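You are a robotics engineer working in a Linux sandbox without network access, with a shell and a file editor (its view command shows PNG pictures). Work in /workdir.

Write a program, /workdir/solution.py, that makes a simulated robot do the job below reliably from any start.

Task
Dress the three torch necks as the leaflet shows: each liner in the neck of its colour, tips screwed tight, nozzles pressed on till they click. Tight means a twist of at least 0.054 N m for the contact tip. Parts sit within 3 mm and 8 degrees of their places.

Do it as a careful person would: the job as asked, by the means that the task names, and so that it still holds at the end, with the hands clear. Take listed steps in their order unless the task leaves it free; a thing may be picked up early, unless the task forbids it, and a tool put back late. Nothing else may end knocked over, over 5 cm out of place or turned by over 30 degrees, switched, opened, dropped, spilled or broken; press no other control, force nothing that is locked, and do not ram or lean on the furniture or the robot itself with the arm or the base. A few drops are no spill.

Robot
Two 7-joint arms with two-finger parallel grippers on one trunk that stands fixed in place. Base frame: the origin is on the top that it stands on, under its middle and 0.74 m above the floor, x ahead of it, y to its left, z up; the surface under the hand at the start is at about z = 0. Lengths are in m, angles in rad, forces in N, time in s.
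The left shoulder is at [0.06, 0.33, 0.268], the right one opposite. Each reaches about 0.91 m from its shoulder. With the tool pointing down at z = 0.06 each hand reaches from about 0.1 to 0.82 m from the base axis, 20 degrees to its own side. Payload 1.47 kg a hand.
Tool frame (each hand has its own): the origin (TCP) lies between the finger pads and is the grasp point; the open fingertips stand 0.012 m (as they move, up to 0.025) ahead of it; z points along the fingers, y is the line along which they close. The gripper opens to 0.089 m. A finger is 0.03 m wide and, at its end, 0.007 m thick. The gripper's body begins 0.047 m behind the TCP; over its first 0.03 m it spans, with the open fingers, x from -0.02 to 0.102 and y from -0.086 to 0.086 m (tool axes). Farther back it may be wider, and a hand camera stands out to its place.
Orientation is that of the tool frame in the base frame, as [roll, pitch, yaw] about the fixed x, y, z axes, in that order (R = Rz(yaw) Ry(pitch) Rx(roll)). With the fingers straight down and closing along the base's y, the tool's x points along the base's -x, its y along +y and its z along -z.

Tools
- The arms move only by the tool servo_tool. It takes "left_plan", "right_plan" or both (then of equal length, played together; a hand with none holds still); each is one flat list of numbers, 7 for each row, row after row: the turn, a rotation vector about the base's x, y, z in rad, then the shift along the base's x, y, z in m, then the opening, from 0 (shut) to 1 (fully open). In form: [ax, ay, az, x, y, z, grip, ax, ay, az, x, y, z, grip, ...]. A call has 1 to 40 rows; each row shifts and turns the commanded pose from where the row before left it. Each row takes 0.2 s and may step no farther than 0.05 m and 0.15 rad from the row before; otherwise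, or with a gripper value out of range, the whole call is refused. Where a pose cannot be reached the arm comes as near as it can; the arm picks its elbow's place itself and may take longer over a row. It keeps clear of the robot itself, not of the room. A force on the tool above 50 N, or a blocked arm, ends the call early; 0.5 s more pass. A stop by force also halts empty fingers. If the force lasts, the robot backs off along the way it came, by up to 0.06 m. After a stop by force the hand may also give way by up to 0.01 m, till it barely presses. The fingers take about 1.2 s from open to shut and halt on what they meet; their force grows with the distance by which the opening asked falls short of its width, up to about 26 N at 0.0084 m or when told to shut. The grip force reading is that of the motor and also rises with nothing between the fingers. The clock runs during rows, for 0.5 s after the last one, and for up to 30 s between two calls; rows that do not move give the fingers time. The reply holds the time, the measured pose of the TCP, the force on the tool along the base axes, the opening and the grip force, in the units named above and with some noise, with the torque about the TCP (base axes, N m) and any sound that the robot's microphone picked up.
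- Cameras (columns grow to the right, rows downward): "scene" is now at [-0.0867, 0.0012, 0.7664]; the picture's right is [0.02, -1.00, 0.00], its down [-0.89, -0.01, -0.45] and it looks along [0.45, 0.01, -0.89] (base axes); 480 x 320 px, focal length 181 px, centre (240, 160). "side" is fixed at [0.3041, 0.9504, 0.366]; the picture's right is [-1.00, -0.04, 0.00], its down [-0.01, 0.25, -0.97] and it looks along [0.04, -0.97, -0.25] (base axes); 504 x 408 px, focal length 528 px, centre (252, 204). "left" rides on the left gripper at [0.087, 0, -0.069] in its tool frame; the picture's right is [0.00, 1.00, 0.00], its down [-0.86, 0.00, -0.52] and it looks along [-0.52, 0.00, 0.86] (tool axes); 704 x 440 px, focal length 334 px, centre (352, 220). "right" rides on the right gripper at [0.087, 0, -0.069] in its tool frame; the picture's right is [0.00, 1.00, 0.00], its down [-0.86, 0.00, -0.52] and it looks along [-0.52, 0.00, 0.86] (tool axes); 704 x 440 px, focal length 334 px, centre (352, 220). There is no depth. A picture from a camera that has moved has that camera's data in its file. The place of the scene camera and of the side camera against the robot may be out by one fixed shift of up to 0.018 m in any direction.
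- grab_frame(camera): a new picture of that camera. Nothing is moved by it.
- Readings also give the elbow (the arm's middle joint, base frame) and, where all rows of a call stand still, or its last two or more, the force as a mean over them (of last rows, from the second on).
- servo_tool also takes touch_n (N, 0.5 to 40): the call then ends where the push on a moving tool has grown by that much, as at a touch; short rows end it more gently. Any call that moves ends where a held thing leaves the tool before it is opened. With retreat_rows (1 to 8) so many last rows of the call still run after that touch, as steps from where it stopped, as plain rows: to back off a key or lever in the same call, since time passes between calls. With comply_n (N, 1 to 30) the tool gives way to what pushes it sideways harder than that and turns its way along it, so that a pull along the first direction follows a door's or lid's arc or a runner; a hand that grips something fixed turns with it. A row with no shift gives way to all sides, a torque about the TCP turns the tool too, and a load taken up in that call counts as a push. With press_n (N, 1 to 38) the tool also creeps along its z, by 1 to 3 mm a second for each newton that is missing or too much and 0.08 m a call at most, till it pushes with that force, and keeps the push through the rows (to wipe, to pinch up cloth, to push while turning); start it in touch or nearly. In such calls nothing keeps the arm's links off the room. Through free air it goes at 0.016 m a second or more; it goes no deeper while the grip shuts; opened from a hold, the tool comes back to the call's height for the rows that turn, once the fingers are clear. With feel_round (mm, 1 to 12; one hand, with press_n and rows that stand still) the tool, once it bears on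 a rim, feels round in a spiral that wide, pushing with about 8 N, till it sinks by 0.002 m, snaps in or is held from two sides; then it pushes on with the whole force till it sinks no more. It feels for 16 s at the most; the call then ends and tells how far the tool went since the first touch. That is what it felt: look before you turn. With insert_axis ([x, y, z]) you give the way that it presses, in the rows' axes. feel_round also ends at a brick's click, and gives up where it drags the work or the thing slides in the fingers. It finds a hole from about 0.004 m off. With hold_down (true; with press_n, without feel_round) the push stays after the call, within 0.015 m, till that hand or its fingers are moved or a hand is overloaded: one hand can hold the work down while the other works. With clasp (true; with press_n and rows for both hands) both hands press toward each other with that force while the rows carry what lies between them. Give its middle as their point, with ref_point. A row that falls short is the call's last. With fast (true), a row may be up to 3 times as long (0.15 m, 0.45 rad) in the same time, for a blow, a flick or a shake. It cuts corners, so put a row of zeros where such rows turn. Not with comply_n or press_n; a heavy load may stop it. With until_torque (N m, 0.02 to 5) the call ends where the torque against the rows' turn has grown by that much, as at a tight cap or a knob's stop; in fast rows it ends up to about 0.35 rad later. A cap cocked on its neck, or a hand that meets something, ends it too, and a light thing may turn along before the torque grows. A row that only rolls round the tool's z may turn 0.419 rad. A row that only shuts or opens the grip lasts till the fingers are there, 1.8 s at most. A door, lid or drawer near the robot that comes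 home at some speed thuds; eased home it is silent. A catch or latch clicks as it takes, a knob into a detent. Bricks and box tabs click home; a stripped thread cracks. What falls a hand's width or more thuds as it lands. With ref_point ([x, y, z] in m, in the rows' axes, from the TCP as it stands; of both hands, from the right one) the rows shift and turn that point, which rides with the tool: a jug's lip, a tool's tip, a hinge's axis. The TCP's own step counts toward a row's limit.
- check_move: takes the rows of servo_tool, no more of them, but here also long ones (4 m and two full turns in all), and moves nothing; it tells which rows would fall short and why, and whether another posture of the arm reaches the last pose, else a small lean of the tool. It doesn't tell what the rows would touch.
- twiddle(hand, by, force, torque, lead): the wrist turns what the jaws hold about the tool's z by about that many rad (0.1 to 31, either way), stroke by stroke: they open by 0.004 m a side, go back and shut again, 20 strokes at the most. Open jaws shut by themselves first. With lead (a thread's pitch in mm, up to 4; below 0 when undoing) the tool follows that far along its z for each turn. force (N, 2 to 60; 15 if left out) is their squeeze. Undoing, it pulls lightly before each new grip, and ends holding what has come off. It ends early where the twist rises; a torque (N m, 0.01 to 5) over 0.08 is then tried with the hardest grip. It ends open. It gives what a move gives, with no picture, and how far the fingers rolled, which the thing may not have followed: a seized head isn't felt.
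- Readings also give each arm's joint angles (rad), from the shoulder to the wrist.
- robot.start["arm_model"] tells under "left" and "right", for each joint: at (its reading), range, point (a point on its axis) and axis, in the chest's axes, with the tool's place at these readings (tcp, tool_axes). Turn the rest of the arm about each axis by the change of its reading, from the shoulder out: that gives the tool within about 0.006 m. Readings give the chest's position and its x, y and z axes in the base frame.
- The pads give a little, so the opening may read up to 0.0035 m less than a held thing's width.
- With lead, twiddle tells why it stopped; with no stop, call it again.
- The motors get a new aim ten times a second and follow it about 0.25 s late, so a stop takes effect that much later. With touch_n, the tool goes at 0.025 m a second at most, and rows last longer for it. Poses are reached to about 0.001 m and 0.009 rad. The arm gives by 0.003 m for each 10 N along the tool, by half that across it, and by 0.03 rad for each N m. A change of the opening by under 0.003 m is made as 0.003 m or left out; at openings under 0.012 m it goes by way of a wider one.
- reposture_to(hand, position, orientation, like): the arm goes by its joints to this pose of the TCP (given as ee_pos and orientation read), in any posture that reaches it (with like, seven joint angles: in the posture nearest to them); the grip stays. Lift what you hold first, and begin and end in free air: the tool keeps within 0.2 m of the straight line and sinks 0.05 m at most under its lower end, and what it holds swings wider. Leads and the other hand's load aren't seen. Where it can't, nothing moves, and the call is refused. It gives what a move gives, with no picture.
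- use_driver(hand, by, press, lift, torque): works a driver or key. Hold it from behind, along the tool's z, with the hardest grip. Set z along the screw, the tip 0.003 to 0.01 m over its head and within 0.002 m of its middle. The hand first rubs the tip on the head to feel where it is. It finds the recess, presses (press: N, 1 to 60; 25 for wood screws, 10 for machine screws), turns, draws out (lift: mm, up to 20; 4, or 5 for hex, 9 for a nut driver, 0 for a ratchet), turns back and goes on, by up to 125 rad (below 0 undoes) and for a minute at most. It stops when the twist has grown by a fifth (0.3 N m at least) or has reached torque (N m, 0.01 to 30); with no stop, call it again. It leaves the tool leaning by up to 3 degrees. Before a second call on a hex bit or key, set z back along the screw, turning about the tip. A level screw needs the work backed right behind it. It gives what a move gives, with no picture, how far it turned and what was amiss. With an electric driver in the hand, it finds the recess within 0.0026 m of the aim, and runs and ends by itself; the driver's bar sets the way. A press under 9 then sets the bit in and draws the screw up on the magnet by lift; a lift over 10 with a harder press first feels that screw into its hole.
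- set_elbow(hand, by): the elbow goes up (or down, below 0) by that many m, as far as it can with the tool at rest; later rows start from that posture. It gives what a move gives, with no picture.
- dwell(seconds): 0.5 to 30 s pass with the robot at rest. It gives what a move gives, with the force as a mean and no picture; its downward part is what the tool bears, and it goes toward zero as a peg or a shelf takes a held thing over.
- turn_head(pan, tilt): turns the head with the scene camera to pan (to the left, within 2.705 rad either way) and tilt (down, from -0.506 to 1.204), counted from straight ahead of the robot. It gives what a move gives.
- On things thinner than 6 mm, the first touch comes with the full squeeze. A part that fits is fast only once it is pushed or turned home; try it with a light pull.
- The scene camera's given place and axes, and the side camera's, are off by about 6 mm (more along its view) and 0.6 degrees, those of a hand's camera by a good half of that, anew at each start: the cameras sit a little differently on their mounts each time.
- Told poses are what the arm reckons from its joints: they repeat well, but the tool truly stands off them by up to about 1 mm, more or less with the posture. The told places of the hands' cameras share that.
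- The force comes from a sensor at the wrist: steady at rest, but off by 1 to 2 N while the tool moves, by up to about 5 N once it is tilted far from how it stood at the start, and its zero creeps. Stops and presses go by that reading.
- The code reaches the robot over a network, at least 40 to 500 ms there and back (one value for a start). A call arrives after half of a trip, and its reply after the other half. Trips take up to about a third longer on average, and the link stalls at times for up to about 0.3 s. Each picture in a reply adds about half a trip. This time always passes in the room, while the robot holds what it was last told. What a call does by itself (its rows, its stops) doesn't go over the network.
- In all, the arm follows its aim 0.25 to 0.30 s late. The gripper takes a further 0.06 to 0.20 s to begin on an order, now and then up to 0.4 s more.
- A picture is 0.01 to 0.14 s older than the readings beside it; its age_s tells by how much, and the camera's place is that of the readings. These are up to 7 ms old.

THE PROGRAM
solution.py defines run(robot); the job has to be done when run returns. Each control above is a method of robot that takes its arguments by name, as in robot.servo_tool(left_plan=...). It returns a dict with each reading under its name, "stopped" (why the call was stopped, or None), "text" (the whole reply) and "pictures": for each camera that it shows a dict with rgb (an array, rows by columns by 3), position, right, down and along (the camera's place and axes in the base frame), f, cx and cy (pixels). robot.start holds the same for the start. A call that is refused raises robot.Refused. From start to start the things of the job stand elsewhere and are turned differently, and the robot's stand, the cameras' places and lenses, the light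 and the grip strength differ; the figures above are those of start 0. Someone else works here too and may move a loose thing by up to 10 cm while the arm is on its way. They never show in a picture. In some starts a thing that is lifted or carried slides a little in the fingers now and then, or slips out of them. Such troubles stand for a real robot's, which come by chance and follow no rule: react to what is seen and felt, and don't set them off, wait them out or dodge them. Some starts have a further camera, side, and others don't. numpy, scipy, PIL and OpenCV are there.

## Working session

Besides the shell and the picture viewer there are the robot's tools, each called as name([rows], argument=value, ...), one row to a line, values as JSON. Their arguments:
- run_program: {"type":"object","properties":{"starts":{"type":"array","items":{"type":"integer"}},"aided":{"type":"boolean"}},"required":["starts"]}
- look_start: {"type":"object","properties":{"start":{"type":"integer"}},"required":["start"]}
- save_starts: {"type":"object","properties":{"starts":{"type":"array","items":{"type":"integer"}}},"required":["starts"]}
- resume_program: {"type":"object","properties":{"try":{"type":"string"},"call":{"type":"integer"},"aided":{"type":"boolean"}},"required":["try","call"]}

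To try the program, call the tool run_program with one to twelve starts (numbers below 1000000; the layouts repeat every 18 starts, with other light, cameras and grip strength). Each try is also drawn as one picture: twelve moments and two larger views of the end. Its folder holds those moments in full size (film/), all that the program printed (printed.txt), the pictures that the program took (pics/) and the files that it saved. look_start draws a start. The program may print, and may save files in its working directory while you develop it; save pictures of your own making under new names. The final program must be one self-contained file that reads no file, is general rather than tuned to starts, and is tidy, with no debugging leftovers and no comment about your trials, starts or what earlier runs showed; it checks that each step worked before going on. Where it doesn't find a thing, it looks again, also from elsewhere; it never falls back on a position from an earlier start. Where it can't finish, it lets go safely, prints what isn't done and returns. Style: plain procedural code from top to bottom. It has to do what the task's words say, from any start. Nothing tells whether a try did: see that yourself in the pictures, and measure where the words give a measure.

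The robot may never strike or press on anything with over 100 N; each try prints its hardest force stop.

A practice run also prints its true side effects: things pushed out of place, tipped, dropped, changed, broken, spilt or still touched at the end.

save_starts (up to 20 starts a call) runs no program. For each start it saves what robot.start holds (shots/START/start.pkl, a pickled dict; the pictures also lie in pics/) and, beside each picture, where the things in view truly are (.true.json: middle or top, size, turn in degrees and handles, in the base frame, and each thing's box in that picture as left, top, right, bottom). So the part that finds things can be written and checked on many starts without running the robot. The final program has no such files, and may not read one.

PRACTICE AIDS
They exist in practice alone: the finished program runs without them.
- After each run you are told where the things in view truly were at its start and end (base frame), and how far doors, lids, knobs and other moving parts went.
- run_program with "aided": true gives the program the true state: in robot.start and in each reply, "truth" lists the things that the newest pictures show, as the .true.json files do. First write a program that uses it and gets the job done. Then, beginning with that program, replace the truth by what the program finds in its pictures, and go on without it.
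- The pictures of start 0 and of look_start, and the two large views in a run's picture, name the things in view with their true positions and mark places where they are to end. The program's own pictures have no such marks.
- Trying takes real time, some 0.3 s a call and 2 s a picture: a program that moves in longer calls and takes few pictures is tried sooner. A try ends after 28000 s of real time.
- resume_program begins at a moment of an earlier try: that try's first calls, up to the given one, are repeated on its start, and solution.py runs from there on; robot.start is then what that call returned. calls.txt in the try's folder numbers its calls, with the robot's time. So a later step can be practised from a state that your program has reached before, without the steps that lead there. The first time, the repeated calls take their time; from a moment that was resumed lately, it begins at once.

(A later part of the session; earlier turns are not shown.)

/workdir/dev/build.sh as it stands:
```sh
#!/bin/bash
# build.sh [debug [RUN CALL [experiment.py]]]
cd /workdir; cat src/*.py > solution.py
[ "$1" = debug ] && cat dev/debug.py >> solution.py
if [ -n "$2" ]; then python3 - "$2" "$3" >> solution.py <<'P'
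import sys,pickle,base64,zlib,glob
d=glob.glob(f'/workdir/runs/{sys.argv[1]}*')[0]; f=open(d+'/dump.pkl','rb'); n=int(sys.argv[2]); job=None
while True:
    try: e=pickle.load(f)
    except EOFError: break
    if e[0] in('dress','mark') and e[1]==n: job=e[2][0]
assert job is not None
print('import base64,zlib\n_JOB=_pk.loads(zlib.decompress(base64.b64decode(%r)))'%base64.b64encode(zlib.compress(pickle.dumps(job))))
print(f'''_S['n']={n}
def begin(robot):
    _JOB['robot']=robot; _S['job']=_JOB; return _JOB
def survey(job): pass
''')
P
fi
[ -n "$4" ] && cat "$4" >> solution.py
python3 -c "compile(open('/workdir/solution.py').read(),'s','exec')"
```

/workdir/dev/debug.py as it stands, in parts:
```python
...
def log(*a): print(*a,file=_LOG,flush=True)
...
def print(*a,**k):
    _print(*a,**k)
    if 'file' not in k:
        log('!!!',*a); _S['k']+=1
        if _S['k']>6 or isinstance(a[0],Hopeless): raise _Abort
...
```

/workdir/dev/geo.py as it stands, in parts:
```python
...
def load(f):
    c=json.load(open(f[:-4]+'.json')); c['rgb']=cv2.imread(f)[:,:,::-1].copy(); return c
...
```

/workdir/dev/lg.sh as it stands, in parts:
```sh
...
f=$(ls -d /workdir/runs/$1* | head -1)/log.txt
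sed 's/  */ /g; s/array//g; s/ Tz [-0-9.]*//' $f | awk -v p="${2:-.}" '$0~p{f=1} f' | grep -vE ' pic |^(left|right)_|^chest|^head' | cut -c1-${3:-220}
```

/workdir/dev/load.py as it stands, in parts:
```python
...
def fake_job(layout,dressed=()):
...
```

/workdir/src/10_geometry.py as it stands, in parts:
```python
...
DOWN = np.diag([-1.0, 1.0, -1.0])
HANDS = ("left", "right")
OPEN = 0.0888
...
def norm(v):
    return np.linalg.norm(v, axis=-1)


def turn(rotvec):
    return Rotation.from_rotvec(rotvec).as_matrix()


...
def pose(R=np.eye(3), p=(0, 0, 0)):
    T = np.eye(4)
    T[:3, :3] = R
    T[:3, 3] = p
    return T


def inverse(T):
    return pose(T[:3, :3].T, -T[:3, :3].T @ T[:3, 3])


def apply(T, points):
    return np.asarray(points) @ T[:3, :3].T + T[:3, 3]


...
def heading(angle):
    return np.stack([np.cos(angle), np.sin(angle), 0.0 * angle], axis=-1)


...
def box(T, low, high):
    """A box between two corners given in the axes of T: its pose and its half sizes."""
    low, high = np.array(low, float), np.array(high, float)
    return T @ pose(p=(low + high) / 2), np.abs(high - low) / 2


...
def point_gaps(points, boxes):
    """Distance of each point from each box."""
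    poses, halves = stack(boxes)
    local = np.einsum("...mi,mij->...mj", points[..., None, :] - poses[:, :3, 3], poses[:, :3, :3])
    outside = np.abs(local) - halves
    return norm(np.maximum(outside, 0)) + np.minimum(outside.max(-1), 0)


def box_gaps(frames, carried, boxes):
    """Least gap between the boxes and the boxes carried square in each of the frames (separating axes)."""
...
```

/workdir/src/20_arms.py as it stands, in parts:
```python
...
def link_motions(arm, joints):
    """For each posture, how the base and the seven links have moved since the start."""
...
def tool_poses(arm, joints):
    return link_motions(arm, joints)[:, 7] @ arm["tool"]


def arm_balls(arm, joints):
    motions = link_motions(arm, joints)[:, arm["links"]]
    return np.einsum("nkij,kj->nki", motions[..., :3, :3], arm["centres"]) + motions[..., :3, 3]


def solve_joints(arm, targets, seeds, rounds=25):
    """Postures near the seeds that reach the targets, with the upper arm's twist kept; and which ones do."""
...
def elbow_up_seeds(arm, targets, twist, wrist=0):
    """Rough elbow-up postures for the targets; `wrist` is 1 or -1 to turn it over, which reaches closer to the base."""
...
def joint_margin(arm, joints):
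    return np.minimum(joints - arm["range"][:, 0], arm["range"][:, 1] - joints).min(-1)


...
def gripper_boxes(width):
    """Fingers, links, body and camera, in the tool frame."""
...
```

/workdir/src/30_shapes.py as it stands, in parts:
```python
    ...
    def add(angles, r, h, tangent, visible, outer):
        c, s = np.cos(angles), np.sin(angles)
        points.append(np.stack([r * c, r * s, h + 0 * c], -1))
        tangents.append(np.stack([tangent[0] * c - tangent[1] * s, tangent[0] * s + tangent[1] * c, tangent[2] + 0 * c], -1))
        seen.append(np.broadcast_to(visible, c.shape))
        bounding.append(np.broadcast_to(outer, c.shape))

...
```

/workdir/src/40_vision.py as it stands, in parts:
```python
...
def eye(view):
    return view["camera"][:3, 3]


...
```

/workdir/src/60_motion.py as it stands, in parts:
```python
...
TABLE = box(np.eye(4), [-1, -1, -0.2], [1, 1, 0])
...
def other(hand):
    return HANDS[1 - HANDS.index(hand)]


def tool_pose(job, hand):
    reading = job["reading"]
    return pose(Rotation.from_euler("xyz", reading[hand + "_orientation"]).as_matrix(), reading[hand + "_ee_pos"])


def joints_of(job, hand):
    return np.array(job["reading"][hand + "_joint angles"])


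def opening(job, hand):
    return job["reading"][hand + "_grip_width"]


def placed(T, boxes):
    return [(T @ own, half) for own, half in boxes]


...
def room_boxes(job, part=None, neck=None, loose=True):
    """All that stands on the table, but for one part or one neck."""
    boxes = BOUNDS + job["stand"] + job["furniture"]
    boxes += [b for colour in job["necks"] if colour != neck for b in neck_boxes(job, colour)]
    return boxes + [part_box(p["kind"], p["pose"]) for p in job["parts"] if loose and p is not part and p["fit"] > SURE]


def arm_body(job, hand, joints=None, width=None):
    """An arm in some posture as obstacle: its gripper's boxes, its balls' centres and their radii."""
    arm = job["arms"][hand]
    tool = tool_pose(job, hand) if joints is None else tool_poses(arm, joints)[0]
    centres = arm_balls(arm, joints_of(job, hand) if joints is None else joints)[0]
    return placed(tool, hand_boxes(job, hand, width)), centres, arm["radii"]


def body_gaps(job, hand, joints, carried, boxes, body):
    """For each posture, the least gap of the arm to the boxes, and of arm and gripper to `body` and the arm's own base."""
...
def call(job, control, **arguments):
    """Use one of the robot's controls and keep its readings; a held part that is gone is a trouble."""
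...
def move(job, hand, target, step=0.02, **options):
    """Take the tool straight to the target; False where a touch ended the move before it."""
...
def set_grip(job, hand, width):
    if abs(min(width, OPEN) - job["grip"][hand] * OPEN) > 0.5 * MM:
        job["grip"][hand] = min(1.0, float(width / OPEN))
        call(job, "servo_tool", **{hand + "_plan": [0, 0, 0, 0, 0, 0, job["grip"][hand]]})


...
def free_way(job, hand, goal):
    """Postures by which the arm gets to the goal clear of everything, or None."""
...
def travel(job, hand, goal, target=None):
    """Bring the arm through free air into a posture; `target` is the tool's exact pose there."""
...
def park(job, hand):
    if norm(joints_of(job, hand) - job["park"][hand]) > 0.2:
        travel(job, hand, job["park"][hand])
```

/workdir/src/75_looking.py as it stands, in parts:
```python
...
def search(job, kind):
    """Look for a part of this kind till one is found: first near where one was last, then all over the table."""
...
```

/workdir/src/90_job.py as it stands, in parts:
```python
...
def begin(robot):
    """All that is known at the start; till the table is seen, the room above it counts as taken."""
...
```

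run_program(starts=[1,2,4,6,7,8], aided=true)

```text
start 1: the program ran to its end; ended at 1607 s after 755 calls; force stops 0; side effects: none; picture: runs/014_start1/film.png
truly, at the start (base frame, m): blue wire liner middle [0.305, 0.15, 0.029], turned -90.0 degrees; insulator ring middle [0.399, 0.249, 0.006], turned -96.0 degrees; gas diffuser middle [0.128, 0.197, 0.007], turned -66.0 degrees; red wire liner middle [0.305, 0.1, 0.029], turned -90.0 degrees; insulator ring middle [0.253, 0.199, 0.006], turned 57.0 degrees; gas diffuser middle [0.321, -0.117, 0.007], turned -143.0 degrees; yellow wire liner middle [0.305, 0.2, 0.029], turned -90.0 degrees; insulator ring middle [0.035, -0.106, 0.006], turned 149.0 degrees; gas diffuser middle [0.138, -0.031, 0.007], turned 3.0 degrees; contact tip middle [0.332, -0.397, 0.006], turned 102.0 degrees; plated nozzle middle [0.227, -0.305, 0.013], turned -169.0 degrees; contact tip middle [0.32, -0.311, 0.006], turned 142.0 degrees; plated nozzle middle [0.354, -0.224, 0.013], turned -179.0 degrees; contact tip middle [0.237, -0.36, 0.006], turned -123.0 degrees; plated nozzle middle [0.152, -0.303, 0.013], turned -91.0 degrees; leaflet middle [0.478, -0.127, 0.133], turned -86.0 degrees
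truly, at the end (base frame, m): blue wire liner middle [0.24, -0.014, 0.117], turned 136.0 degrees; insulator ring middle [0.24, -0.014, 0.098], turned -148.0 degrees; gas diffuser middle [0.24, -0.1, 0.111], turned 107.0 degrees; red wire liner middle [0.24, -0.1, 0.117], turned -105.0 degrees; insulator ring middle [0.24, -0.1, 0.098], turned -142.0 degrees; gas diffuser middle [0.24, -0.185, 0.111], turned -148.0 degrees; yellow wire liner middle [0.24, -0.185, 0.117], turned -112.0 degrees; insulator ring middle [0.24, -0.185, 0.098], turned -175.0 degrees; gas diffuser middle [0.24, -0.015, 0.111], turned -20.0 degrees; contact tip middle [0.24, -0.1, 0.137], turned -77.0 degrees; plated nozzle middle [0.24, -0.015, 0.131], turned -103.0 degrees; contact tip middle [0.24, -0.015, 0.137], turned -90.0 degrees; plated nozzle middle [0.241, -0.1, 0.131], turned -73.0 degrees; contact tip middle [0.24, -0.185, 0.137], turned -91.0 degrees; plated nozzle middle [0.24, -0.185, 0.131], turned 0.0 degrees; leaflet middle [0.487, -0.126, 0.133], turned -85.0 degrees
the left arm fell short; trying again
the left arm fell short; trying again
the left arm fell short; trying again
no free way for the left arm; trying again
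the left arm fell short; trying again
the nozzle isn't as it was seen before; trying again
the right arm was stopped; trying again
the nozzle doesn't go home on the yellow neck

start 2: the program ran to its end; ended at 1238 s after 615 calls; force stops 0; side effects: neck nozzle is still touched; picture: runs/014_start2/film.png
truly, at the start (base frame, m): blue wire liner middle [0.305, 0.25, 0.029], turned -90.0 degrees; insulator ring middle [0.093, 0.011, 0.006], turned -86.0 degrees; gas diffuser middle [0.054, 0.214, 0.007], turned 115.0 degrees; red wire liner middle [0.305, 0.2, 0.029], turned -90.0 degrees; insulator ring middle [0.115, 0.198, 0.006], turned -164.0 degrees; gas diffuser middle [0.261, 0.204, 0.007], turned 71.0 degrees; yellow wire liner middle [0.305, 0.3, 0.029], turned -90.0 degrees; insulator ring middle [0.257, 0.38, 0.006], turned -71.0 degrees; gas diffuser middle [0.219, 0.194, 0.007], turned 133.0 degrees; contact tip middle [0.407, -0.164, 0.006], turned -5.0 degrees; plated nozzle middle [0.002, -0.183, 0.013], turned -40.0 degrees; contact tip middle [0.159, -0.106, 0.006], turned -57.0 degrees; plated nozzle middle [0.339, 0.094, 0.013], turned 133.0 degrees; contact tip middle [0.445, -0.255, 0.006], turned -50.0 degrees; plated nozzle middle [0.237, -0.223, 0.013], turned -34.0 degrees; leaflet middle [0.518, 0.104, 0.133], turned -99.0 degrees
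truly, at the end (base frame, m): insulator ring middle [0.24, 0.085, 0.098], turned 158.0 degrees; gas diffuser middle [0.24, -0.085, 0.111], turned 17.0 degrees; insulator ring middle [0.24, 0.0, 0.098], turned 50.0 degrees; gas diffuser middle [0.24, 0.0, 0.111], turned 67.0 degrees; insulator ring middle [0.24, -0.085, 0.098], turned 100.0 degrees; gas diffuser middle [0.24, 0.085, 0.111], turned -85.0 degrees; contact tip middle [0.24, -0.085, 0.137], turned 104.0 degrees; plated nozzle middle [0.017, -0.178, 0.105], turned -132.0 degrees; contact tip middle [0.24, 0.085, 0.137], turned -93.0 degrees; plated nozzle middle [0.24, 0.085, 0.131], turned -95.0 degrees; contact tip middle [0.24, 0.0, 0.137], turned 95.0 degrees; plated nozzle middle [0.24, 0.0, 0.131], turned -100.0 degrees
the right arm fell short; trying again
no free way for the left arm; trying again
no free way for the right arm; trying again
no free way for the left arm; trying again
no free way for the right arm; trying again
the left arm fell short; trying again
no room to pass the nozzle over; trying again
no room to pass the nozzle over; trying again

start 4: the program ran to its end; ended at 1534 s after 718 calls; force stops 0; side effects: none; picture: runs/014_start4/film.png
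truly, at the start (base frame, m): blue wire liner middle [0.305, 0.25, 0.029], turned -90.0 degrees; insulator ring middle [0.243, 0.178, 0.006], turned -11.0 degrees; gas diffuser middle [0.329, 0.065, 0.007], turned 32.0 degrees; red wire liner middle [0.305, 0.2, 0.029], turned -90.0 degrees; insulator ring middle [0.097, 0.07, 0.006], turned -75.0 degrees; gas diffuser middle [0.101, 0.202, 0.007], turned -28.0 degrees; yellow wire liner middle [0.305, 0.3, 0.029], turned -90.0 degrees; insulator ring middle [0.174, 0.055, 0.006], turned -98.0 degrees; gas diffuser middle [0.244, 0.224, 0.007], turned 72.0 degrees; contact tip middle [0.185, -0.212, 0.006], turned -167.0 degrees; plated nozzle middle [0.393, -0.383, 0.013], turned 155.0 degrees; contact tip middle [0.369, -0.208, 0.006], turned 164.0 degrees; plated nozzle middle [0.249, -0.319, 0.013], turned 27.0 degrees; contact tip middle [0.342, 0.013, 0.006], turned -43.0 degrees; plated nozzle middle [0.087, -0.074, 0.013], turned 174.0 degrees; leaflet middle [0.525, -0.084, 0.133], turned -93.0 degrees
truly, at the end (base frame, m): blue wire liner middle [0.24, 0.085, 0.117], turned -36.0 degrees; insulator ring middle [0.24, 0.085, 0.098], turned 38.0 degrees; gas diffuser middle [0.24, 0.0, 0.111], turned -126.0 degrees; red wire liner middle [0.24, 0.0, 0.117], turned -75.0 degrees; insulator ring middle [0.241, 0.0, 0.098], turned -85.0 degrees; gas diffuser middle [0.24, -0.085, 0.111], turned 173.0 degrees; yellow wire liner middle [0.241, -0.085, 0.117], turned -89.0 degrees; insulator ring middle [0.24, -0.085, 0.098], turned -108.0 degrees; gas diffuser middle [0.24, 0.085, 0.111], turned 96.0 degrees; contact tip middle [0.24, 0.085, 0.137], turned -103.0 degrees; plated nozzle middle [0.24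, 0.0, 0.131], turned 102.0 degrees; contact tip middle [0.24, 0.0, 0.137], turned 93.0 degrees; plated nozzle middle [0.24, -0.085, 0.131], turned -93.0 degrees; contact tip middle [0.24, -0.085, 0.137], turned 96.0 degrees; plated nozzle middle [0.24, 0.085, 0.131], turned -94.0 degrees
the left arm fell short; trying again
the tip left the fingers; trying again
the fingers missed the tip; trying again
All three necks are dressed.

start 6: the program ran to its end; ended at 1026 s after 559 calls; force stops 0; side effects: neck nozzle is still touched; picture: runs/014_start6/film.png
truly, at the start (base frame, m): blue wire liner middle [0.355, 0.15, 0.029], turned -90.0 degrees; insulator ring middle [0.468, 0.062, 0.006], turned -154.0 degrees; gas diffuser middle [0.111, -0.094, 0.007], turned 91.0 degrees; red wire liner middle [0.355, 0.1, 0.029], turned -90.0 degrees; insulator ring middle [0.172, 0.021, 0.006], turned -93.0 degrees; gas diffuser middle [0.185, -0.142, 0.007], turned 151.0 degrees; yellow wire liner middle [0.355, 0.2, 0.029], turned -90.0 degrees; insulator ring middle [0.453, 0.206, 0.006], turned 178.0 degrees; gas diffuser middle [0.414, 0.004, 0.007], turned -90.0 degrees; contact tip middle [0.222, -0.374, 0.006], turned -16.0 degrees; plated nozzle middle [0.399, -0.282, 0.013], turned -158.0 degrees; contact tip middle [0.401, -0.101, 0.006], turned -30.0 degrees; plated nozzle middle [0.183, -0.184, 0.013], turned 1.0 degrees; contact tip middle [0.422, -0.382, 0.006], turned 142.0 degrees; plated nozzle middle [0.114, -0.411, 0.013], turned -160.0 degrees; leaflet middle [0.571, -0.198, 0.133], turned -90.0 degrees
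truly, at the end (base frame, m): insulator ring middle [0.29, -0.015, 0.098], turned -165.0 degrees; gas diffuser middle [0.29, -0.1, 0.111], turned 113.0 degrees; red wire liner middle [0.29, -0.1, 0.117], turned -101.0 degrees; insulator ring middle [0.29, -0.185, 0.098], turned -73.0 degrees; gas diffuser middle [0.29, -0.185, 0.111], turned 68.0 degrees; yellow wire liner middle [0.29, -0.185, 0.117], turned -142.0 degrees; insulator ring middle [0.29, -0.1, 0.098], turned 139.0 degrees; gas diffuser middle [0.29, -0.015, 0.111], turned -103.0 degrees; contact tip middle [0.29, -0.185, 0.137], turned 93.0 degrees; plated nozzle middle [0.29, -0.015, 0.131], turned 100.0 degrees; contact tip middle [0.29, -0.015, 0.137], turned 94.0 degrees; plated nozzle middle [0.191, -0.19, 0.149], turned -80.0 degrees; contact tip middle [0.29, -0.1, 0.137], turned 99.0 degrees; plated nozzle middle [0.114, -0.411, 0.013], turned -160.0 degrees; leaflet middle [0.571, -0.198, 0.133], turned -90.0 degrees
the fingers missed the tip; trying again
the left arm fell short; trying again
the left arm fell short; trying again
the left arm fell short; trying again
the left arm fell short; trying again
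the left arm fell short; trying again
the left arm fell short; trying again
the left arm fell short; trying again

start 7: the program ran to its end; ended at 386 s after 209 calls; force stops 0; side effects: none; picture: runs/014_start7/film.png
truly, at the start (base frame, m): blue wire liner middle [0.355, 0.25, 0.029], turned -90.0 degrees; insulator ring middle [0.385, 0.065, 0.006], turned -27.0 degrees; gas diffuser middle [0.3, 0.187, 0.007], turned 50.0 degrees; red wire liner middle [0.355, 0.2, 0.029], turned -90.0 degrees; insulator ring middle [0.481, 0.304, 0.006], turned 78.0 degrees; gas diffuser middle [0.28, 0.253, 0.007], turned -69.0 degrees; yellow wire liner middle [0.355, 0.3, 0.029], turned -90.0 degrees; insulator ring middle [0.133, 0.163, 0.006], turned -68.0 degrees; gas diffuser middle [0.212, 0.403, 0.007], turned -20.0 degrees; contact tip middle [0.277, -0.198, 0.006], turned -163.0 degrees; plated nozzle middle [0.262, -0.326, 0.013], turned 100.0 degrees; contact tip middle [0.222, -0.104, 0.006], turned -99.0 degrees; plated nozzle middle [0.14, -0.14, 0.013], turned 168.0 degrees; contact tip middle [0.344, -0.16, 0.006], turned 28.0 degrees; plated nozzle middle [0.141, -0.395, 0.013], turned -93.0 degrees; leaflet middle [0.55, -0.089, 0.133], turned -83.0 degrees
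truly, at the end (base frame, m): blue wire liner middle [0.29, 0.085, 0.117], turned 117.0 degrees; insulator ring middle [0.29, 0.0, 0.098], turned 174.0 degrees; gas diffuser middle [0.3, 0.187, 0.007], turned 50.0 degrees; red wire liner middle [0.29, 0.0, 0.117], turned -111.0 degrees; insulator ring middle [0.29, 0.085, 0.098], turned 40.0 degrees; gas diffuser middle [0.28, 0.253, 0.007], turned -69.0 degrees; yellow wire liner middle [0.29, -0.085, 0.117], turned -145.0 degrees; insulator ring middle [0.133, 0.163, 0.006], turned -68.0 degrees; gas diffuser middle [0.212, 0.403, 0.007], turned -20.0 degrees; contact tip middle [0.277, -0.198, 0.006], turned -163.0 degrees; plated nozzle middle [0.262, -0.326, 0.013], turned 100.0 degrees; contact tip middle [0.222, -0.104, 0.006], turned -99.0 degrees; plated nozzle middle [0.14, -0.14, 0.013], turned 168.0 degrees; contact tip middle [0.344, -0.16, 0.006], turned 28.0 degrees; plated nozzle middle [0.141, -0.395, 0.013], turned -93.0 degrees
the right arm fell short; trying again
the right arm fell short; trying again
the right arm fell short; trying again
the right arm fell short; trying again
the right arm fell short; trying again
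no free way for the right arm; trying again
no free way for the right arm; trying again
the right arm fell short; trying again
the right arm fell short; trying again
the right arm fell short; trying again
the right arm fell short; trying again

start 8: the program ran to its end; ended at 1223 s after 535 calls; force stops 0; side effects: none; picture: runs/014_start8/film.png
truly, at the start (base frame, m): blue wire liner middle [0.405, 0.2, 0.029], turned -90.0 degrees; insulator ring middle [0.449, 0.082, 0.006], turned 118.0 degrees; gas diffuser middle [0.262, -0.127, 0.007], turned -179.0 degrees; red wire liner middle [0.405, 0.15, 0.029], turned -90.0 degrees; insulator ring middle [0.223, -0.09, 0.006], turned 11.0 degrees; gas diffuser middle [0.26, 0.289, 0.007], turned -36.0 degrees; yellow wire liner middle [0.405, 0.25, 0.029], turned -90.0 degrees; insulator ring middle [0.323, 0.258, 0.006], turned -80.0 degrees; gas diffuser middle [0.553, 0.333, 0.007], turned -10.0 degrees; contact tip middle [0.341, -0.236, 0.006], turned 55.0 degrees; plated nozzle middle [0.458, -0.089, 0.013], turned 84.0 degrees; contact tip middle [0.297, -0.41, 0.006], turned -28.0 degrees; plated nozzle middle [0.43, -0.311, 0.013], turned 85.0 degrees; contact tip middle [0.265, -0.022, 0.006], turned 178.0 degrees; plated nozzle middle [0.172, -0.287, 0.013], turned -32.0 degrees; leaflet middle [0.621, -0.052, 0.133], turned -82.0 degrees
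truly, at the end (base frame, m): insulator ring middle [0.341, -0.05, 0.098], turned 111.0 degrees; gas diffuser middle [0.34, -0.05, 0.111], turned -172.0 degrees; insulator ring middle [0.34, 0.035, 0.098], turned 30.0 degrees; gas diffuser middle [0.34, 0.035, 0.111], turned 106.0 degrees; insulator ring middle [0.34, -0.135, 0.098], turned -116.0 degrees; gas diffuser middle [0.34, -0.135, 0.111], turned 131.0 degrees; contact tip middle [0.34, 0.035, 0.137], turned 65.0 degrees; plated nozzle middle [0.458, -0.089, 0.013], turned 84.0 degrees; contact tip middle [0.34, -0.135, 0.137], turned 93.0 degrees; plated nozzle middle [0.34, 0.035, 0.131], turned -84.0 degrees; contact tip middle [0.34, -0.05, 0.137], turned -95.0 degrees; plated nozzle middle [0.172, -0.287, 0.013], turned -32.0 degrees
the left arm can't reach the nozzle; trying again
no free way for the left arm; trying again
no free way for the left arm; trying again
no free way for the left arm; trying again
no free way for the left arm; trying again
no free way for the left arm; trying again
no free way for the left arm; trying again
```

```bash
cd /workdir && tail -qn1 runs/014_*/log.txt; for s in 1 4 6 7; do echo "#### $s"; sed 's/  */ /g; s/array//g; s/ Tz [-0-9.]*//' runs/014_start$s/log.txt | grep -B3 "fell short" | grep -v " pic " | cut -c1-330 | head -20; done
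```

```text
cpu 189 wall 1688
cpu 176 wall 1404
cpu 154 wall 1613
cpu 136 wall 1164
cpu 95 wall 419
cpu 181 wall 1351
#### 1
 182 servo l 312.5 [238.9 -83.6 202.7] F [-0.5, -0.2, 0.0] w 0.0369 e [ 0. -0. -0.] [-1. 1. 2.] 
 183 servo l 314.4 [ 143.4 -106.1 192.5] F [-0.4, 0.0, 0.3] w 0.0369 e [ 0.2 -0.1 -0.5] [ 1. -3. 2.] 
 184 servo l 316.0 [ 79.3 -111.6 191. ] F [-0.3, 0.2, -0.1] w 0.0369 e [33.1 3.2 1. ] [ 21. 56. 165.] [1.02 0.09 0.43 2.03 0.16 1.22 0.65] ['left hand out of reach, approached as far as the arm can: row 4 (row 4: the arm would meet the other arm; shor']
!!! the left arm fell short; trying again
--
 plan ring [ 39. -106.] ('fit', 'left', 2.1, 'tilt 24')
 186 reposture_to REFUSED it found no way there; nothing moved
 187 servo l 323.3 [ 81.3 -119.5 214. ] F [-0.2, 0.0, 0.4] w 0.0369 e [ 4.3 0.4 14. ] [-17. -26. -26.] [1.01 0.12 0.43 1.94 0.18 1.3 0.67] ['left hand out of reach, approached as far as the arm can: row 2 (row 2: the arm would meet the other arm; shor']
!!! the left arm fell short; trying again
--
 plan ring [ 39. -106.] ('fit', 'left', 2.2, 'tilt 12')
 188 reposture_to REFUSED it found no way there; nothing moved
 189 servo l 327.7 [ 81.5 -119.6 214.2] F [-0.2, -0.1, 0.4] w 0.0369 e [ 6.8 1.1 48.2] [ 7. 44. 166.] [1.01 0.12 0.43 1.94 0.18 1.3 0.67] ['left hand out of reach, approached as far as the arm can: row 1 (row 1: the arm would meet the other arm; shor']
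!!! the left arm fell short; trying again
--
 plan ring [ 39. -106.] ('fit', 'left', 2.3, 'tilt 12')
 190 reposture_to REFUSED it found no way there; nothing moved
 191 servo l 335.6 [ 81.5 -119.6 214.2] F [-0.3, 0.0, 0.4] w 0.0369 e [ 6.3 1.8 47.9] [ 0. 42. -60.] [1.01 0.12 0.43 1.94 0.18 1.3 0.67] ['left hand out of reach, approached as far as the arm can: row 1 (row 1: the arm would meet the other arm; shor']
!!! the left arm fell short; trying again
#### 4
 315 reposture_to REFUSED it found no way there; nothing moved
 316 servo l 559.7 [ 206.4 -210.3 117.1] F [0.3, 0.1, -0.5] w 0.0145 e [ 0.3 -0.1 -0. ] [-1. 0. -2.] 
 317 servo l 560.8 [ 206.5 -210.1 121.1] F [0.2, 0.2, -0.4] w 0.0145 e [ 0.4 0.1 -32.3] [-1. 0. -2.] [ 1.32 0.41 -0.01 1.82 0. 0.91 1.52] ['left hand out of reach, approached as far as the arm can: row 1 (row 1: the arm would meet the other arm; shor']
!!! the left arm fell short; trying again
#### 6
 539 reposture_to REFUSED it found no way there; nothing moved
 540 servo l 1001.1 [ 172.3 -189.8 132.8] F [0.1, -0.4, 0.1] w 0.0256 e [-0.7 0.2 -0.6] [-0. -4. 1.] 
 541 servo l 1002.0 [ 172.5 -190.3 164.5] F [0.0, 0.0, -0.2] w 0.0256 e [ -0.5 -0.2 -21.9] [-0. -5. 2.] [ 1.35 0.29 -0.05 1.86 0.18 1.03 -1.92] ['left hand out of reach, approached as far as the arm can: row 2 (row 2: the arm would meet the other arm; shor']
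!!! the left arm fell short; trying again
--
pass_over left
 543 reposture_to REFUSED it found no way there; nothing moved
 544 servo l 1005.9 [ 172.4 -190.3 164.4] F [0.2, 0.1, -0.1] w 0.0256 e [ -0.2 1.7 -25.1] [ 1. -2. -0.] [ 1.36 0.29 -0.05 1.86 0.18 1.03 -1.92] ['left hand out of reach, approached as far as the arm can: row 1 (row 1: the arm would meet the other arm; shor']
!!! the left arm fell short; trying again
--
pass_over left
 546 reposture_to REFUSED it found no way there; nothing moved
 547 servo l 1009.9 [ 172.4 -190.3 164.4] F [0.2, 0.1, 0.0] w 0.0256 e [ -0.2 1.7 -25.1] [ 1. -2. -0.] [ 1.36 0.29 -0.05 1.86 0.18 1.03 -1.92] ['left hand out of reach, approached as far as the arm can: row 1 (row 1: the arm would meet the other arm; shor']
!!! the left arm fell short; trying again
--
pass_over left
 549 reposture_to REFUSED it found no way there; nothing moved
 550 servo l 1013.9 [ 172.4 -190.3 164.4] F [0.2, 0.3, -0.2] w 0.0256 e [ -0.2 1.7 -25.1] [ 1. -2. -0.] [ 1.36 0.29 -0.05 1.86 0.18 1.03 -1.92] ['left hand out of reach, approached as far as the arm can: row 1 (row 1: the arm would meet the other arm; shor']
!!! the left arm fell short; trying again
--
#### 7
 148 servo r 252.4 [245.6 167.9 155.9] F [-0.6, 0.5, 0.5] w 0.0372 e [ 0.6 -0.1 -0.4] [ 2. -1. -2.] 
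 149 servo r 253.8 [192.4 171.2 116.3] F [-0.3, 0.2, 0.4] w 0.0372 e [ 0.2 0.4 -0.1] [ 1. 4. -2.] 
 150 servo r 255.2 [141.9 165.1 88.4] F [-0.3, 0.4, 0.3] w 0.0372 e [8.4 0.9 5.4] [-9. 16. 6.] [ 1.36 0.3 0.05 2.08 -0. 0.77 2.29] ['right hand out of reach, approached as far as the arm can: row 3 (row 3: the arm would meet the other arm; sho']
!!! the right arm fell short; trying again
--
 plan ring [134. 164.] ('fit', 'right', 0.6, 'tilt 0')
 152 reposture_to REFUSED it found no way there; nothing moved
 153 servo r 264.0 [141.6 165.8 118.4] F [-0.2, 0.1, 0.3] w 0.0372 e [ 3.3 0.1 12. ] [ -0. 2. 117.] [ 1.23 0.26 0.18 2.06 -0.04 0.84 2.33] ['right hand out of reach, approached as far as the arm can: row 1 (row 1: the arm would meet the other arm; sho']
!!! the right arm fell short; trying again
--
 plan ring [134. 164.] ('fit', 'right', 0.7, 'tilt 0')
 155 reposture_to REFUSED it found no way there; nothing moved
 156 servo r 271.6 [141.6 165.9 118.4] F [-0.2, 0.3, 0.4] w 0.0372 e [ 2.7 0.5 12.7] [ -6. -1. -405.] [ 1.23 0.26 0.18 2.06 -0.04 0.84 2.33] ['right hand out of reach, approached as far as the arm can: row 1 (row 1: the arm would meet the other arm; sho']
!!! the right arm fell short; trying again
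--
 plan ring [134. 164.] ('fit', 'right', 0.8, 'tilt 0')
 158 reposture_to REFUSED it found no way there; nothing moved
 159 servo r 279.2 [141.5 164.9 117. ] F [-0.6, 0.2, 0.2] w 0.0372 e [ 2.6 -0.5 11.3] [ -10. -4. -632.] [ 1.14 0.26 0.28 2.06 -0.08 0.84 2.23] ['right hand out of reach, approached as far as the arm can: row 2 (row 2: the arm would meet the other arm; sho']
!!! the right arm fell short; trying again
--
```

```bash
cd /workdir && cat dev/load.py | head -60; grep -h "would meet\|would " runs/*/log.txt | sed 's/.*(row [0-9]*: //' | cut -c1-60 | sort | uniq -c; grep -h "REFUSED" runs/*/log.txt | sed 's/.*REFUSED//' | sort | uniq -c
```

```text
import pickle,glob,time,json,sys,os
for f in sorted(glob.glob('/workdir/src/*.py')): exec(compile(open(f).read(),f,'exec'))
np.set_printoptions(suppress=True,linewidth=200)
def mvec(M):
    D=inverse(CAMERA)@M; return (np.r_[D[:3,3],rotvec(D[:3,:3])]*1000).round(2)
def mount_of(m):
    m=np.array(m)*1e-3
    return CAMERA@pose(turn(m[3:]),m[:3])
def truths(layout):
    T={}
    for f in glob.glob(f'/workdir/shots/{layout%18}/pics/*.true.json'):
        for t in json.load(open(f))['things']: T[(t['name'],tuple(t['centre']))]=t
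    out=[]
    for t in T.values():
        n=t['name']; k=n.replace(' wire','') if 'liner' in n else n.split()[-1]
        if k=='leaflet': out.append((k,t)); continue
        a=heading(np.radians(t['yaw'])) if t['tilt']>45 else Z
        out.append((k,pose(frame(a,X if a[2] else Z),np.array(t['centre'])-a*length(k)/2)))
    return out
def bgr(view,sc=1): return cv2.resize((np.clip(view['rgb'][...,::-1],0,1)*255).astype(np.uint8),None,fx=sc,fy=sc,interpolation=cv2.INTER_CUBIC)
def dots(im,uv,sc=1,col=(0,0,255),r=0):
    for u in (np.reshape(uv,(-1,2))+.5)*sc-.5:
        if abs(u).max()<1e4: cv2.circle(im,(int(round(u[0])),int(round(u[1]))),r,col,-1)
def drawbox(im,view,b,sc=1,col=(0,255,0)):
    T,h=b; C=np.array([[i,j,k] for i in(-1,1) for j in(-1,1) for k in(-1,1)])
    P=apply(T,C*h)
    if apply(inverse(view['camera']),P)[:,2].min()<.01: return
    uv=project(view,P)
    for i in range(8):
        for j in range(i):
            if abs(C[i]-C[j]).sum()==2: cv2.line(im,tuple(((uv[i]*sc+.5)).astype(int)),tuple((uv[j]*sc+.5).astype(int)),col,1,cv2.LINE_AA)
def tile(ims,cols):
    h=max(i.shape[0] for i in ims); w=max(i.shape[1] for i in ims); M=np.zeros((-(-len(ims)//cols)*h,cols*w,3),np.uint8)
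    for k,i in enumerate(ims): M[k//cols*h:k//cols*h+i.shape[0],k%cols*w:k%cols*w+i.shape[1]]=i
    return M
def fake_job(layout,dressed=()):
    st=pickle.load(open(f'/workdir/shots/{layout}/start.pkl','rb')); arms={k:arm_model(st,k) for k in HANDS}
    tr=truths(layout); nb=[T for k,T in tr if k=='blue liner'][0][:3,3]*[1,1,0]; N=nb+[-.065,-.25,0]; lf=[T for k,T in tr if k=='leaflet'][0]
    necks={'blue':N+.085*Y,'red':N,'yellow':N-.085*Y}; T=pose(p=N)
    F=[box(T,[-0.028,-0.138,0],[0.063,0.138,0.009]),box(T,[-0.008,-0.121,0],[0.047,0.121,0.033])]+[box(pose(p=f),[-0.009,-0.013,0],[0.038,0.013,0.07]) for f in necks.values()]
    a=np.radians(lf['yaw']+90); TL=pose(turn(a*Z),np.array(lf['centre'])*[1,1,0]-.0965*heading(a))@pose(turn((LEAFLET_LEAN-np.pi/2)*Y))
    F+=[box(pose(p=nb),[-.017,-.076,0],[.017,.076,.022]),box(TL,[-.004,-.216,-.17],[LEAFLET_SLANT+.008,.216,.004])]
    job={'reading':dict(st),'arms':arms,'held':{h:None for h in HANDS},'necks':necks,'dressed':{c:list(dressed) for c in necks},'stand':stand_boxes(arms),'furniture':F,
      'parts':[{'kind':k,'pose':T,'fit':1} for k,T in tr if k!='leaflet'],'failed grasps':[],'park':{h:park_posture(arms[h]) for h in HANDS}}
    for h in HANDS: put(job,h,job['park'][h])
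    return job
def put(job,h,q):
    T=tool_poses(job['arms'][h],q)[0]; job['reading'].update({h+'_joint angles':q,h+'_ee_pos':T[:3,3],h+'_orientation':Rotation.from_matrix(T[:3,:3]).as_euler('xyz')})
def rundir(r): return glob.glob(f'/workdir/runs/{r}*')[0]
def dumps(r,tags=None):
    d=rundir(r); out=[]
    with open(d+'/dump.pkl','rb') as f:
        while True:
            try: e=pickle.load(f)
            except EOFError: break
            if tags is None or e[0] in tags: out.append(e)
    return out
def revive(r,job,v,neck=None,keep=True):
    f=picfile(r,v['n'])
    v=dict(v); v['rgb']=cv2.GaussianBlur(cv2.imread(f)[...,::-1].astype(np.float32)/255,(0,0),0.6); C=v['camera']
     19 the arm would meet the other arm; sho']
     25 the arm would meet the other arm; shor']
      1 the arm would meet the robot's body; short by 0.004 m and 0.
      1 the arm would meet the robot's body; short by 0.007 m and 0.
      2 the arm would meet the robot's body; short by 0.009 m and 0.
      1 the arm would meet the robot's body; short by 0.01 m and 0.0
      1 the arm would meet the robot's body; short by 0.012 m and 0.
      1 the arm would meet the robot's body; short by 0.015 m and 0.
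      1 the arm would meet the robot's body; short by 0.016 m and 0.
      1 the arm would meet the robot's body; short by 0.017 m and 0.
      1 the arm would meet the robot's body; short by 0.031 m and 0.
      1 the arm would meet the robot's body; short by 0.036 m and 0.
     44  it found no way there; nothing moved
```

View /workdir/runs/014_start6/film.png

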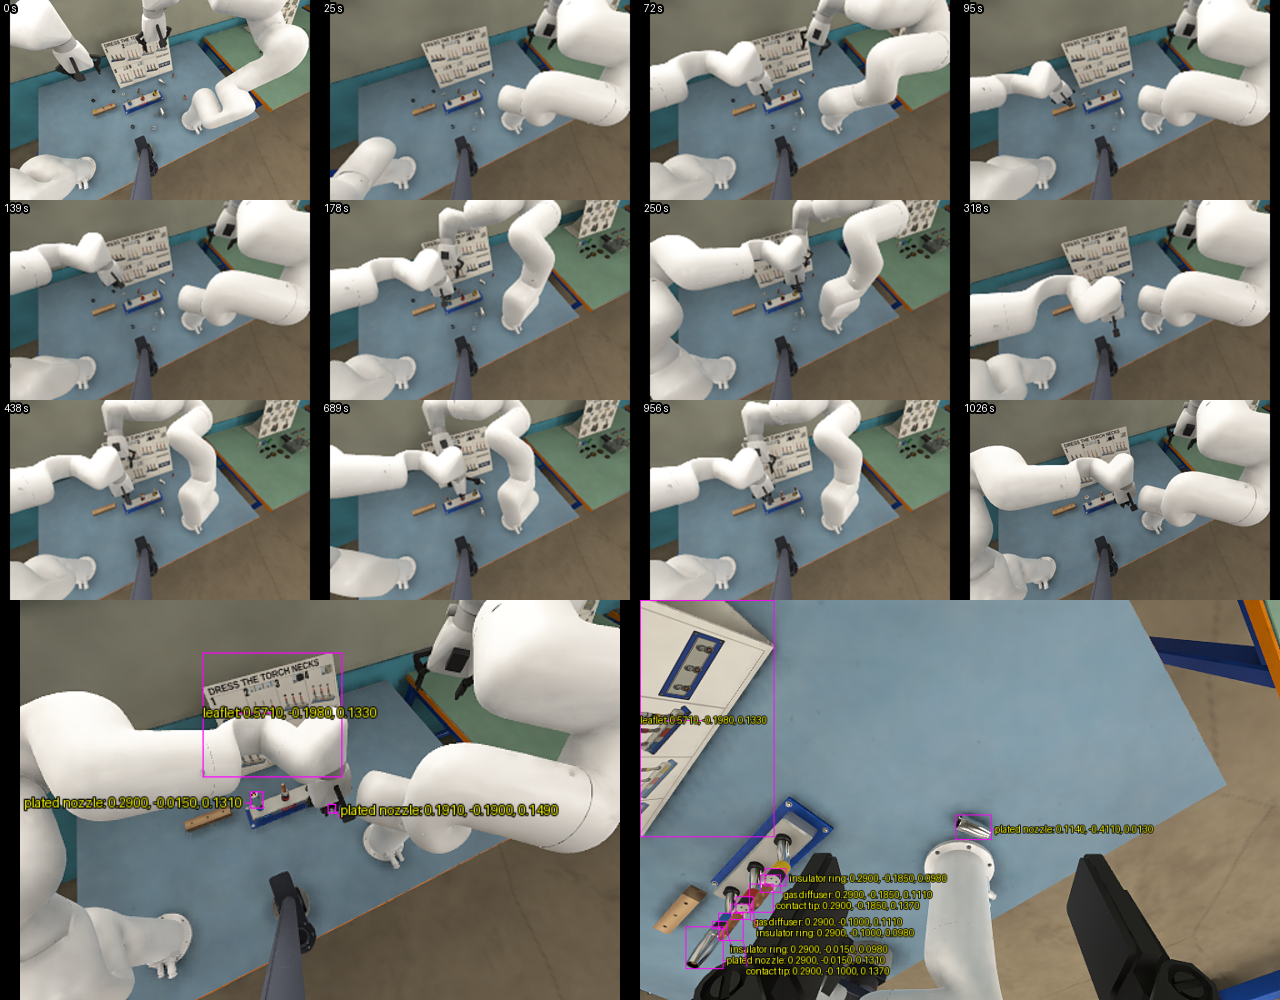

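```bash
cd /workdir && cat > dev/g1.py <<'E'
exec(open('/workdir/dev/load.py').read())
import re
job=fake_job(6)
A=job['arms']
print(A['left']['range'].round(2).tolist()); print(job['park'])
print(A['left']['points'].round(3)); print(A['left']['axes'].round(2))
def skel(h,q):
    m=link_motions(A[h],q)[0]; P=np.array([apply(m[i],A[h]['points'][i]) for i in range(7)]+[(m[7]@A[h]['tool'])[:3,3]]); return P
seen=set()
for f in sorted(glob.glob('runs/014*/log.txt')):
    for l in open(f):
        if 'would meet the other' in l and 'servo' in l:
            h='left' if ' servo l ' in l else 'right'
            q=np.array(re.search(r"\[([-0-9. ]+)\] \['",l).group(1).split(),float)
            if len(q)!=7 or tuple(q[:4].round(1)) in seen: continue
            seen.add(tuple(q[:4].round(1)))
            o=other(h); body=arm_body(job,o,job['park'][o]); T=tool_poses(A[h],q)[0]
            g=point_gaps(body[1],placed(T,gripper_boxes(.03)))-body[2][:,None]; i,j=np.unravel_index(g.argmin(),g.shape)
            B=arm_balls(A[h],q)[0]; d=norm(B[:,None]-body[1])-A[h]['radii'][:,None]-body[2]; k,m=np.unravel_index(d.argmin(),d.shape)
            S=skel(h,q); sh=A[o]['points'][1]
            print(f[9:16],h,q,'box',(g.min()*1000).round(),i,j,'ball',(d.min()*1000).round(),k,m,'to shoulder',(norm(S[4:]-sh)*1000).round(), 'sh in tool',(apply(inverse(T),sh)*1000).round())
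E
OMP_NUM_THREADS=1 python3 dev/g1.py
```

```text
[[-3.05, 3.05], [-2.02, 2.06], [-3.05, 3.05], [-0.05, 3.16], [-3.05, 3.05], [-1.66, 3.11], [-3.05, 3.05]]
{'left': array([-0.74956209, -0.60673231,  0.        ,  2.26235243,  0.00004776,  1.48578825,  0.00003596]), 'right': array([-0.75042653, -0.60636351,  0.        ,  2.26222641,  0.00005798,  1.48579756, -0.00015743])}
[[0.06  0.33  0.268]
 [0.06  0.33  0.268]
 [0.002 0.397 0.547]
 [0.042 0.367 0.563]
 [0.319 0.151 0.564]
 [0.319 0.151 0.564]
 [0.378 0.103 0.467]]
[[ 0.    0.   -1.  ]
 [ 0.76  0.65  0.  ]
 [ 0.2  -0.23 -0.95]
 [ 0.62  0.79 -0.06]
 [-0.76  0.61  0.22]
 [ 0.63  0.78  0.  ]
 [-0.   -0.    1.  ]]
start1/ left [1.02 0.09 0.43 2.03 0.16 1.22 0.65] box 47.0 6 8 ball 71.0 18 8 to shoulder [315. 315. 214. 233.] sh in tool [ 110.  178. -104.]
start1/ left [1.01 0.12 0.43 1.94 0.18 1.3  0.67] box 39.0 6 8 ball 68.0 18 8 to shoulder [318. 318. 211. 217.] sh in tool [101. 174. -84.]
start2/ right [ 1.12  0.3   0.1   1.8  -0.08  0.96 -1.31] box 37.0 4 9 ball 107.0 17 4 to shoulder [319. 319. 252. 258.] sh in tool [244.   5. -85.]
start2/ left [ 0.45 -0.13  0.87  2.13  0.37  1.04 -2.25] box 52.0 6 6 ball 110.0 17 8 to shoulder [371. 371. 261. 207.] sh in tool [  10. -207.    9.]
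start4/ left [ 1.32  0.41 -0.01  1.82  0.    0.91  1.52] box 27.0 6 11 ball 38.0 17 6 to shoulder [250. 250. 187. 238.] sh in tool [-165.   87. -148.]
start6/ left [ 1.35  0.29 -0.05  1.86  0.18  1.03 -1.92] box 19.0 6 8 ball 52.0 17 6 to shoulder [284. 284. 200. 208.] sh in tool [ 128. -139.  -86.]
start7/ right [ 1.36  0.3   0.05  2.08 -0.    0.77  2.29] box 37.0 4 8 ball 37.0 18 4 to shoulder [257. 257. 184. 254.] sh in tool [-177.  -40. -177.]
start7/ right [ 1.23  0.25  0.18  2.06 -0.04  0.84  2.33] box 25.0 4 11 ball 37.0 17 4 to shoulder [269. 269. 184. 235.] sh in tool [-180.  -36. -147.]
start7/ right [ 1.23  0.26  0.18  2.06 -0.04  0.84  2.33] box 27.0 4 11 ball 37.0 17 4 to shoulder [267. 267. 184. 239.] sh in tool [-180.  -36. -153.]
start7/ right [ 1.14  0.26  0.28  2.06 -0.08  0.84  2.23] box 25.0 4 11 ball 36.0 17 4 to shoulder [268. 268. 182. 236.] sh in tool [-172.  -61. -150.]
start7/ right [ 1.09  0.22  0.34  2.08 -0.09  0.86 -1.97] box 28.0 4 6 ball 41.0 17 4 to shoulder [277. 277. 186. 232.] sh in tool [  21.  185. -138.]
start8/ left [ 1.21  0.49  0.07  1.7   0.34  0.91 -2.65] box 12.0 6 8 ball 43.0 17 6 to shoulder [253. 253. 189. 198.] sh in tool [  82. -159.  -86.]
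```

```bash
cd /workdir && cat > dev/x3.py <<'E'
def _run(robot):
    job=begin(robot); rng=np.random.default_rng(int(abs(robot.start['left_ee_pos'][0])*1e5)); out=[]
    job['furniture']=[box(np.eye(4),[0.2,-0.35,0],[1,0.35,0.14]),box(np.eye(4),[0.47,-0.7,0],[1,0.7,0.28])]
    def rnd(hand,lo,hi,tilt):
        arm=job['arms'][hand]
        for _ in range(200):
            R=turn(heading(rng.uniform(0,6.3))*rng.uniform(0,tilt))@turn(rng.uniform(0,6.3)*Z)@DOWN
            T=pose(R,rng.uniform(lo,hi)*[1,-arm['side']*0+np.sign(arm['points'][0,1]),1])[None]
            q,ok=solve_joints(arm,T,elbow_up_seeds(arm,T,rng.choice([0,0,.6,-.6])))
            if ok[0] and joint_margin(arm,q[0])>.2 and body_gaps(job,hand,q,gripper_boxes(.09),room_boxes(job),arm_body(job,other(hand)))[0]>.05 and box_gaps(T,gripper_boxes(.09),room_boxes(job)+[TABLE])[0]>.03 and free_way(job,hand,q[0]): return q[0]
    for k in range(130):
        hand=HANDS[(k//13)%2]; o=other(hand)
        try:
            if k%13==0: park(job,hand)
            if k%4==0:
                q=rnd(o,[.1,.2,.25],[.45,.65,.42],.6) if k%8 else job['park'][o]
                if q is not None: travel(job,o,q)
            mode=k%5
            q=rnd(hand,[.12,-.12,.06],[.4,.12 if mode<4 else .3,.34],.9)
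            if q is None: continue
            travel(job,hand,q)
            set_grip(job,hand,rng.choice([.02,.04,OPEN]))
            T=tool_pose(job,hand)
            if mode<3: goal=arm_balls(job['arms'][o],joints_of(job,o))[0][rng.integers(0,10 if mode<2 else 20)]+.12*T[:3,2]*rng.uniform()
            elif mode==3: goal=np.array([0,0,T[2,3]])+rng.normal(size=3)*.03
            else: goal=job['arms'][hand]['points'][0]*[1,1,0]+T[2,3]*Z
            goal[2]=max(goal[2],.05)
            d=goal-T[:3,3]; n=int(norm(d)/.02)+1
            r=call(job,'servo_tool',**{hand+'_plan':[0,0,0,*map(float,d/n),job['grip'][hand]]*n})
            out.append((hand,r['text'],r['stopped'],{h:(joints_of(job,h),opening(job,h),tool_pose(job,h)) for h in HANDS},job['arms']))
            _pk.dump(out,open('probe.pkl','wb'))
            job['aim'][hand]=tool_pose(job,hand); move(job,hand,T,.04)
        except (Trouble,robot.Refused) as e:
            log('trouble',e)
            for h in HANDS: job['aim'][h]=tool_pose(job,h)
E
dev/build.sh debug "" "" dev/x3.py
```

```text
(no output)
```

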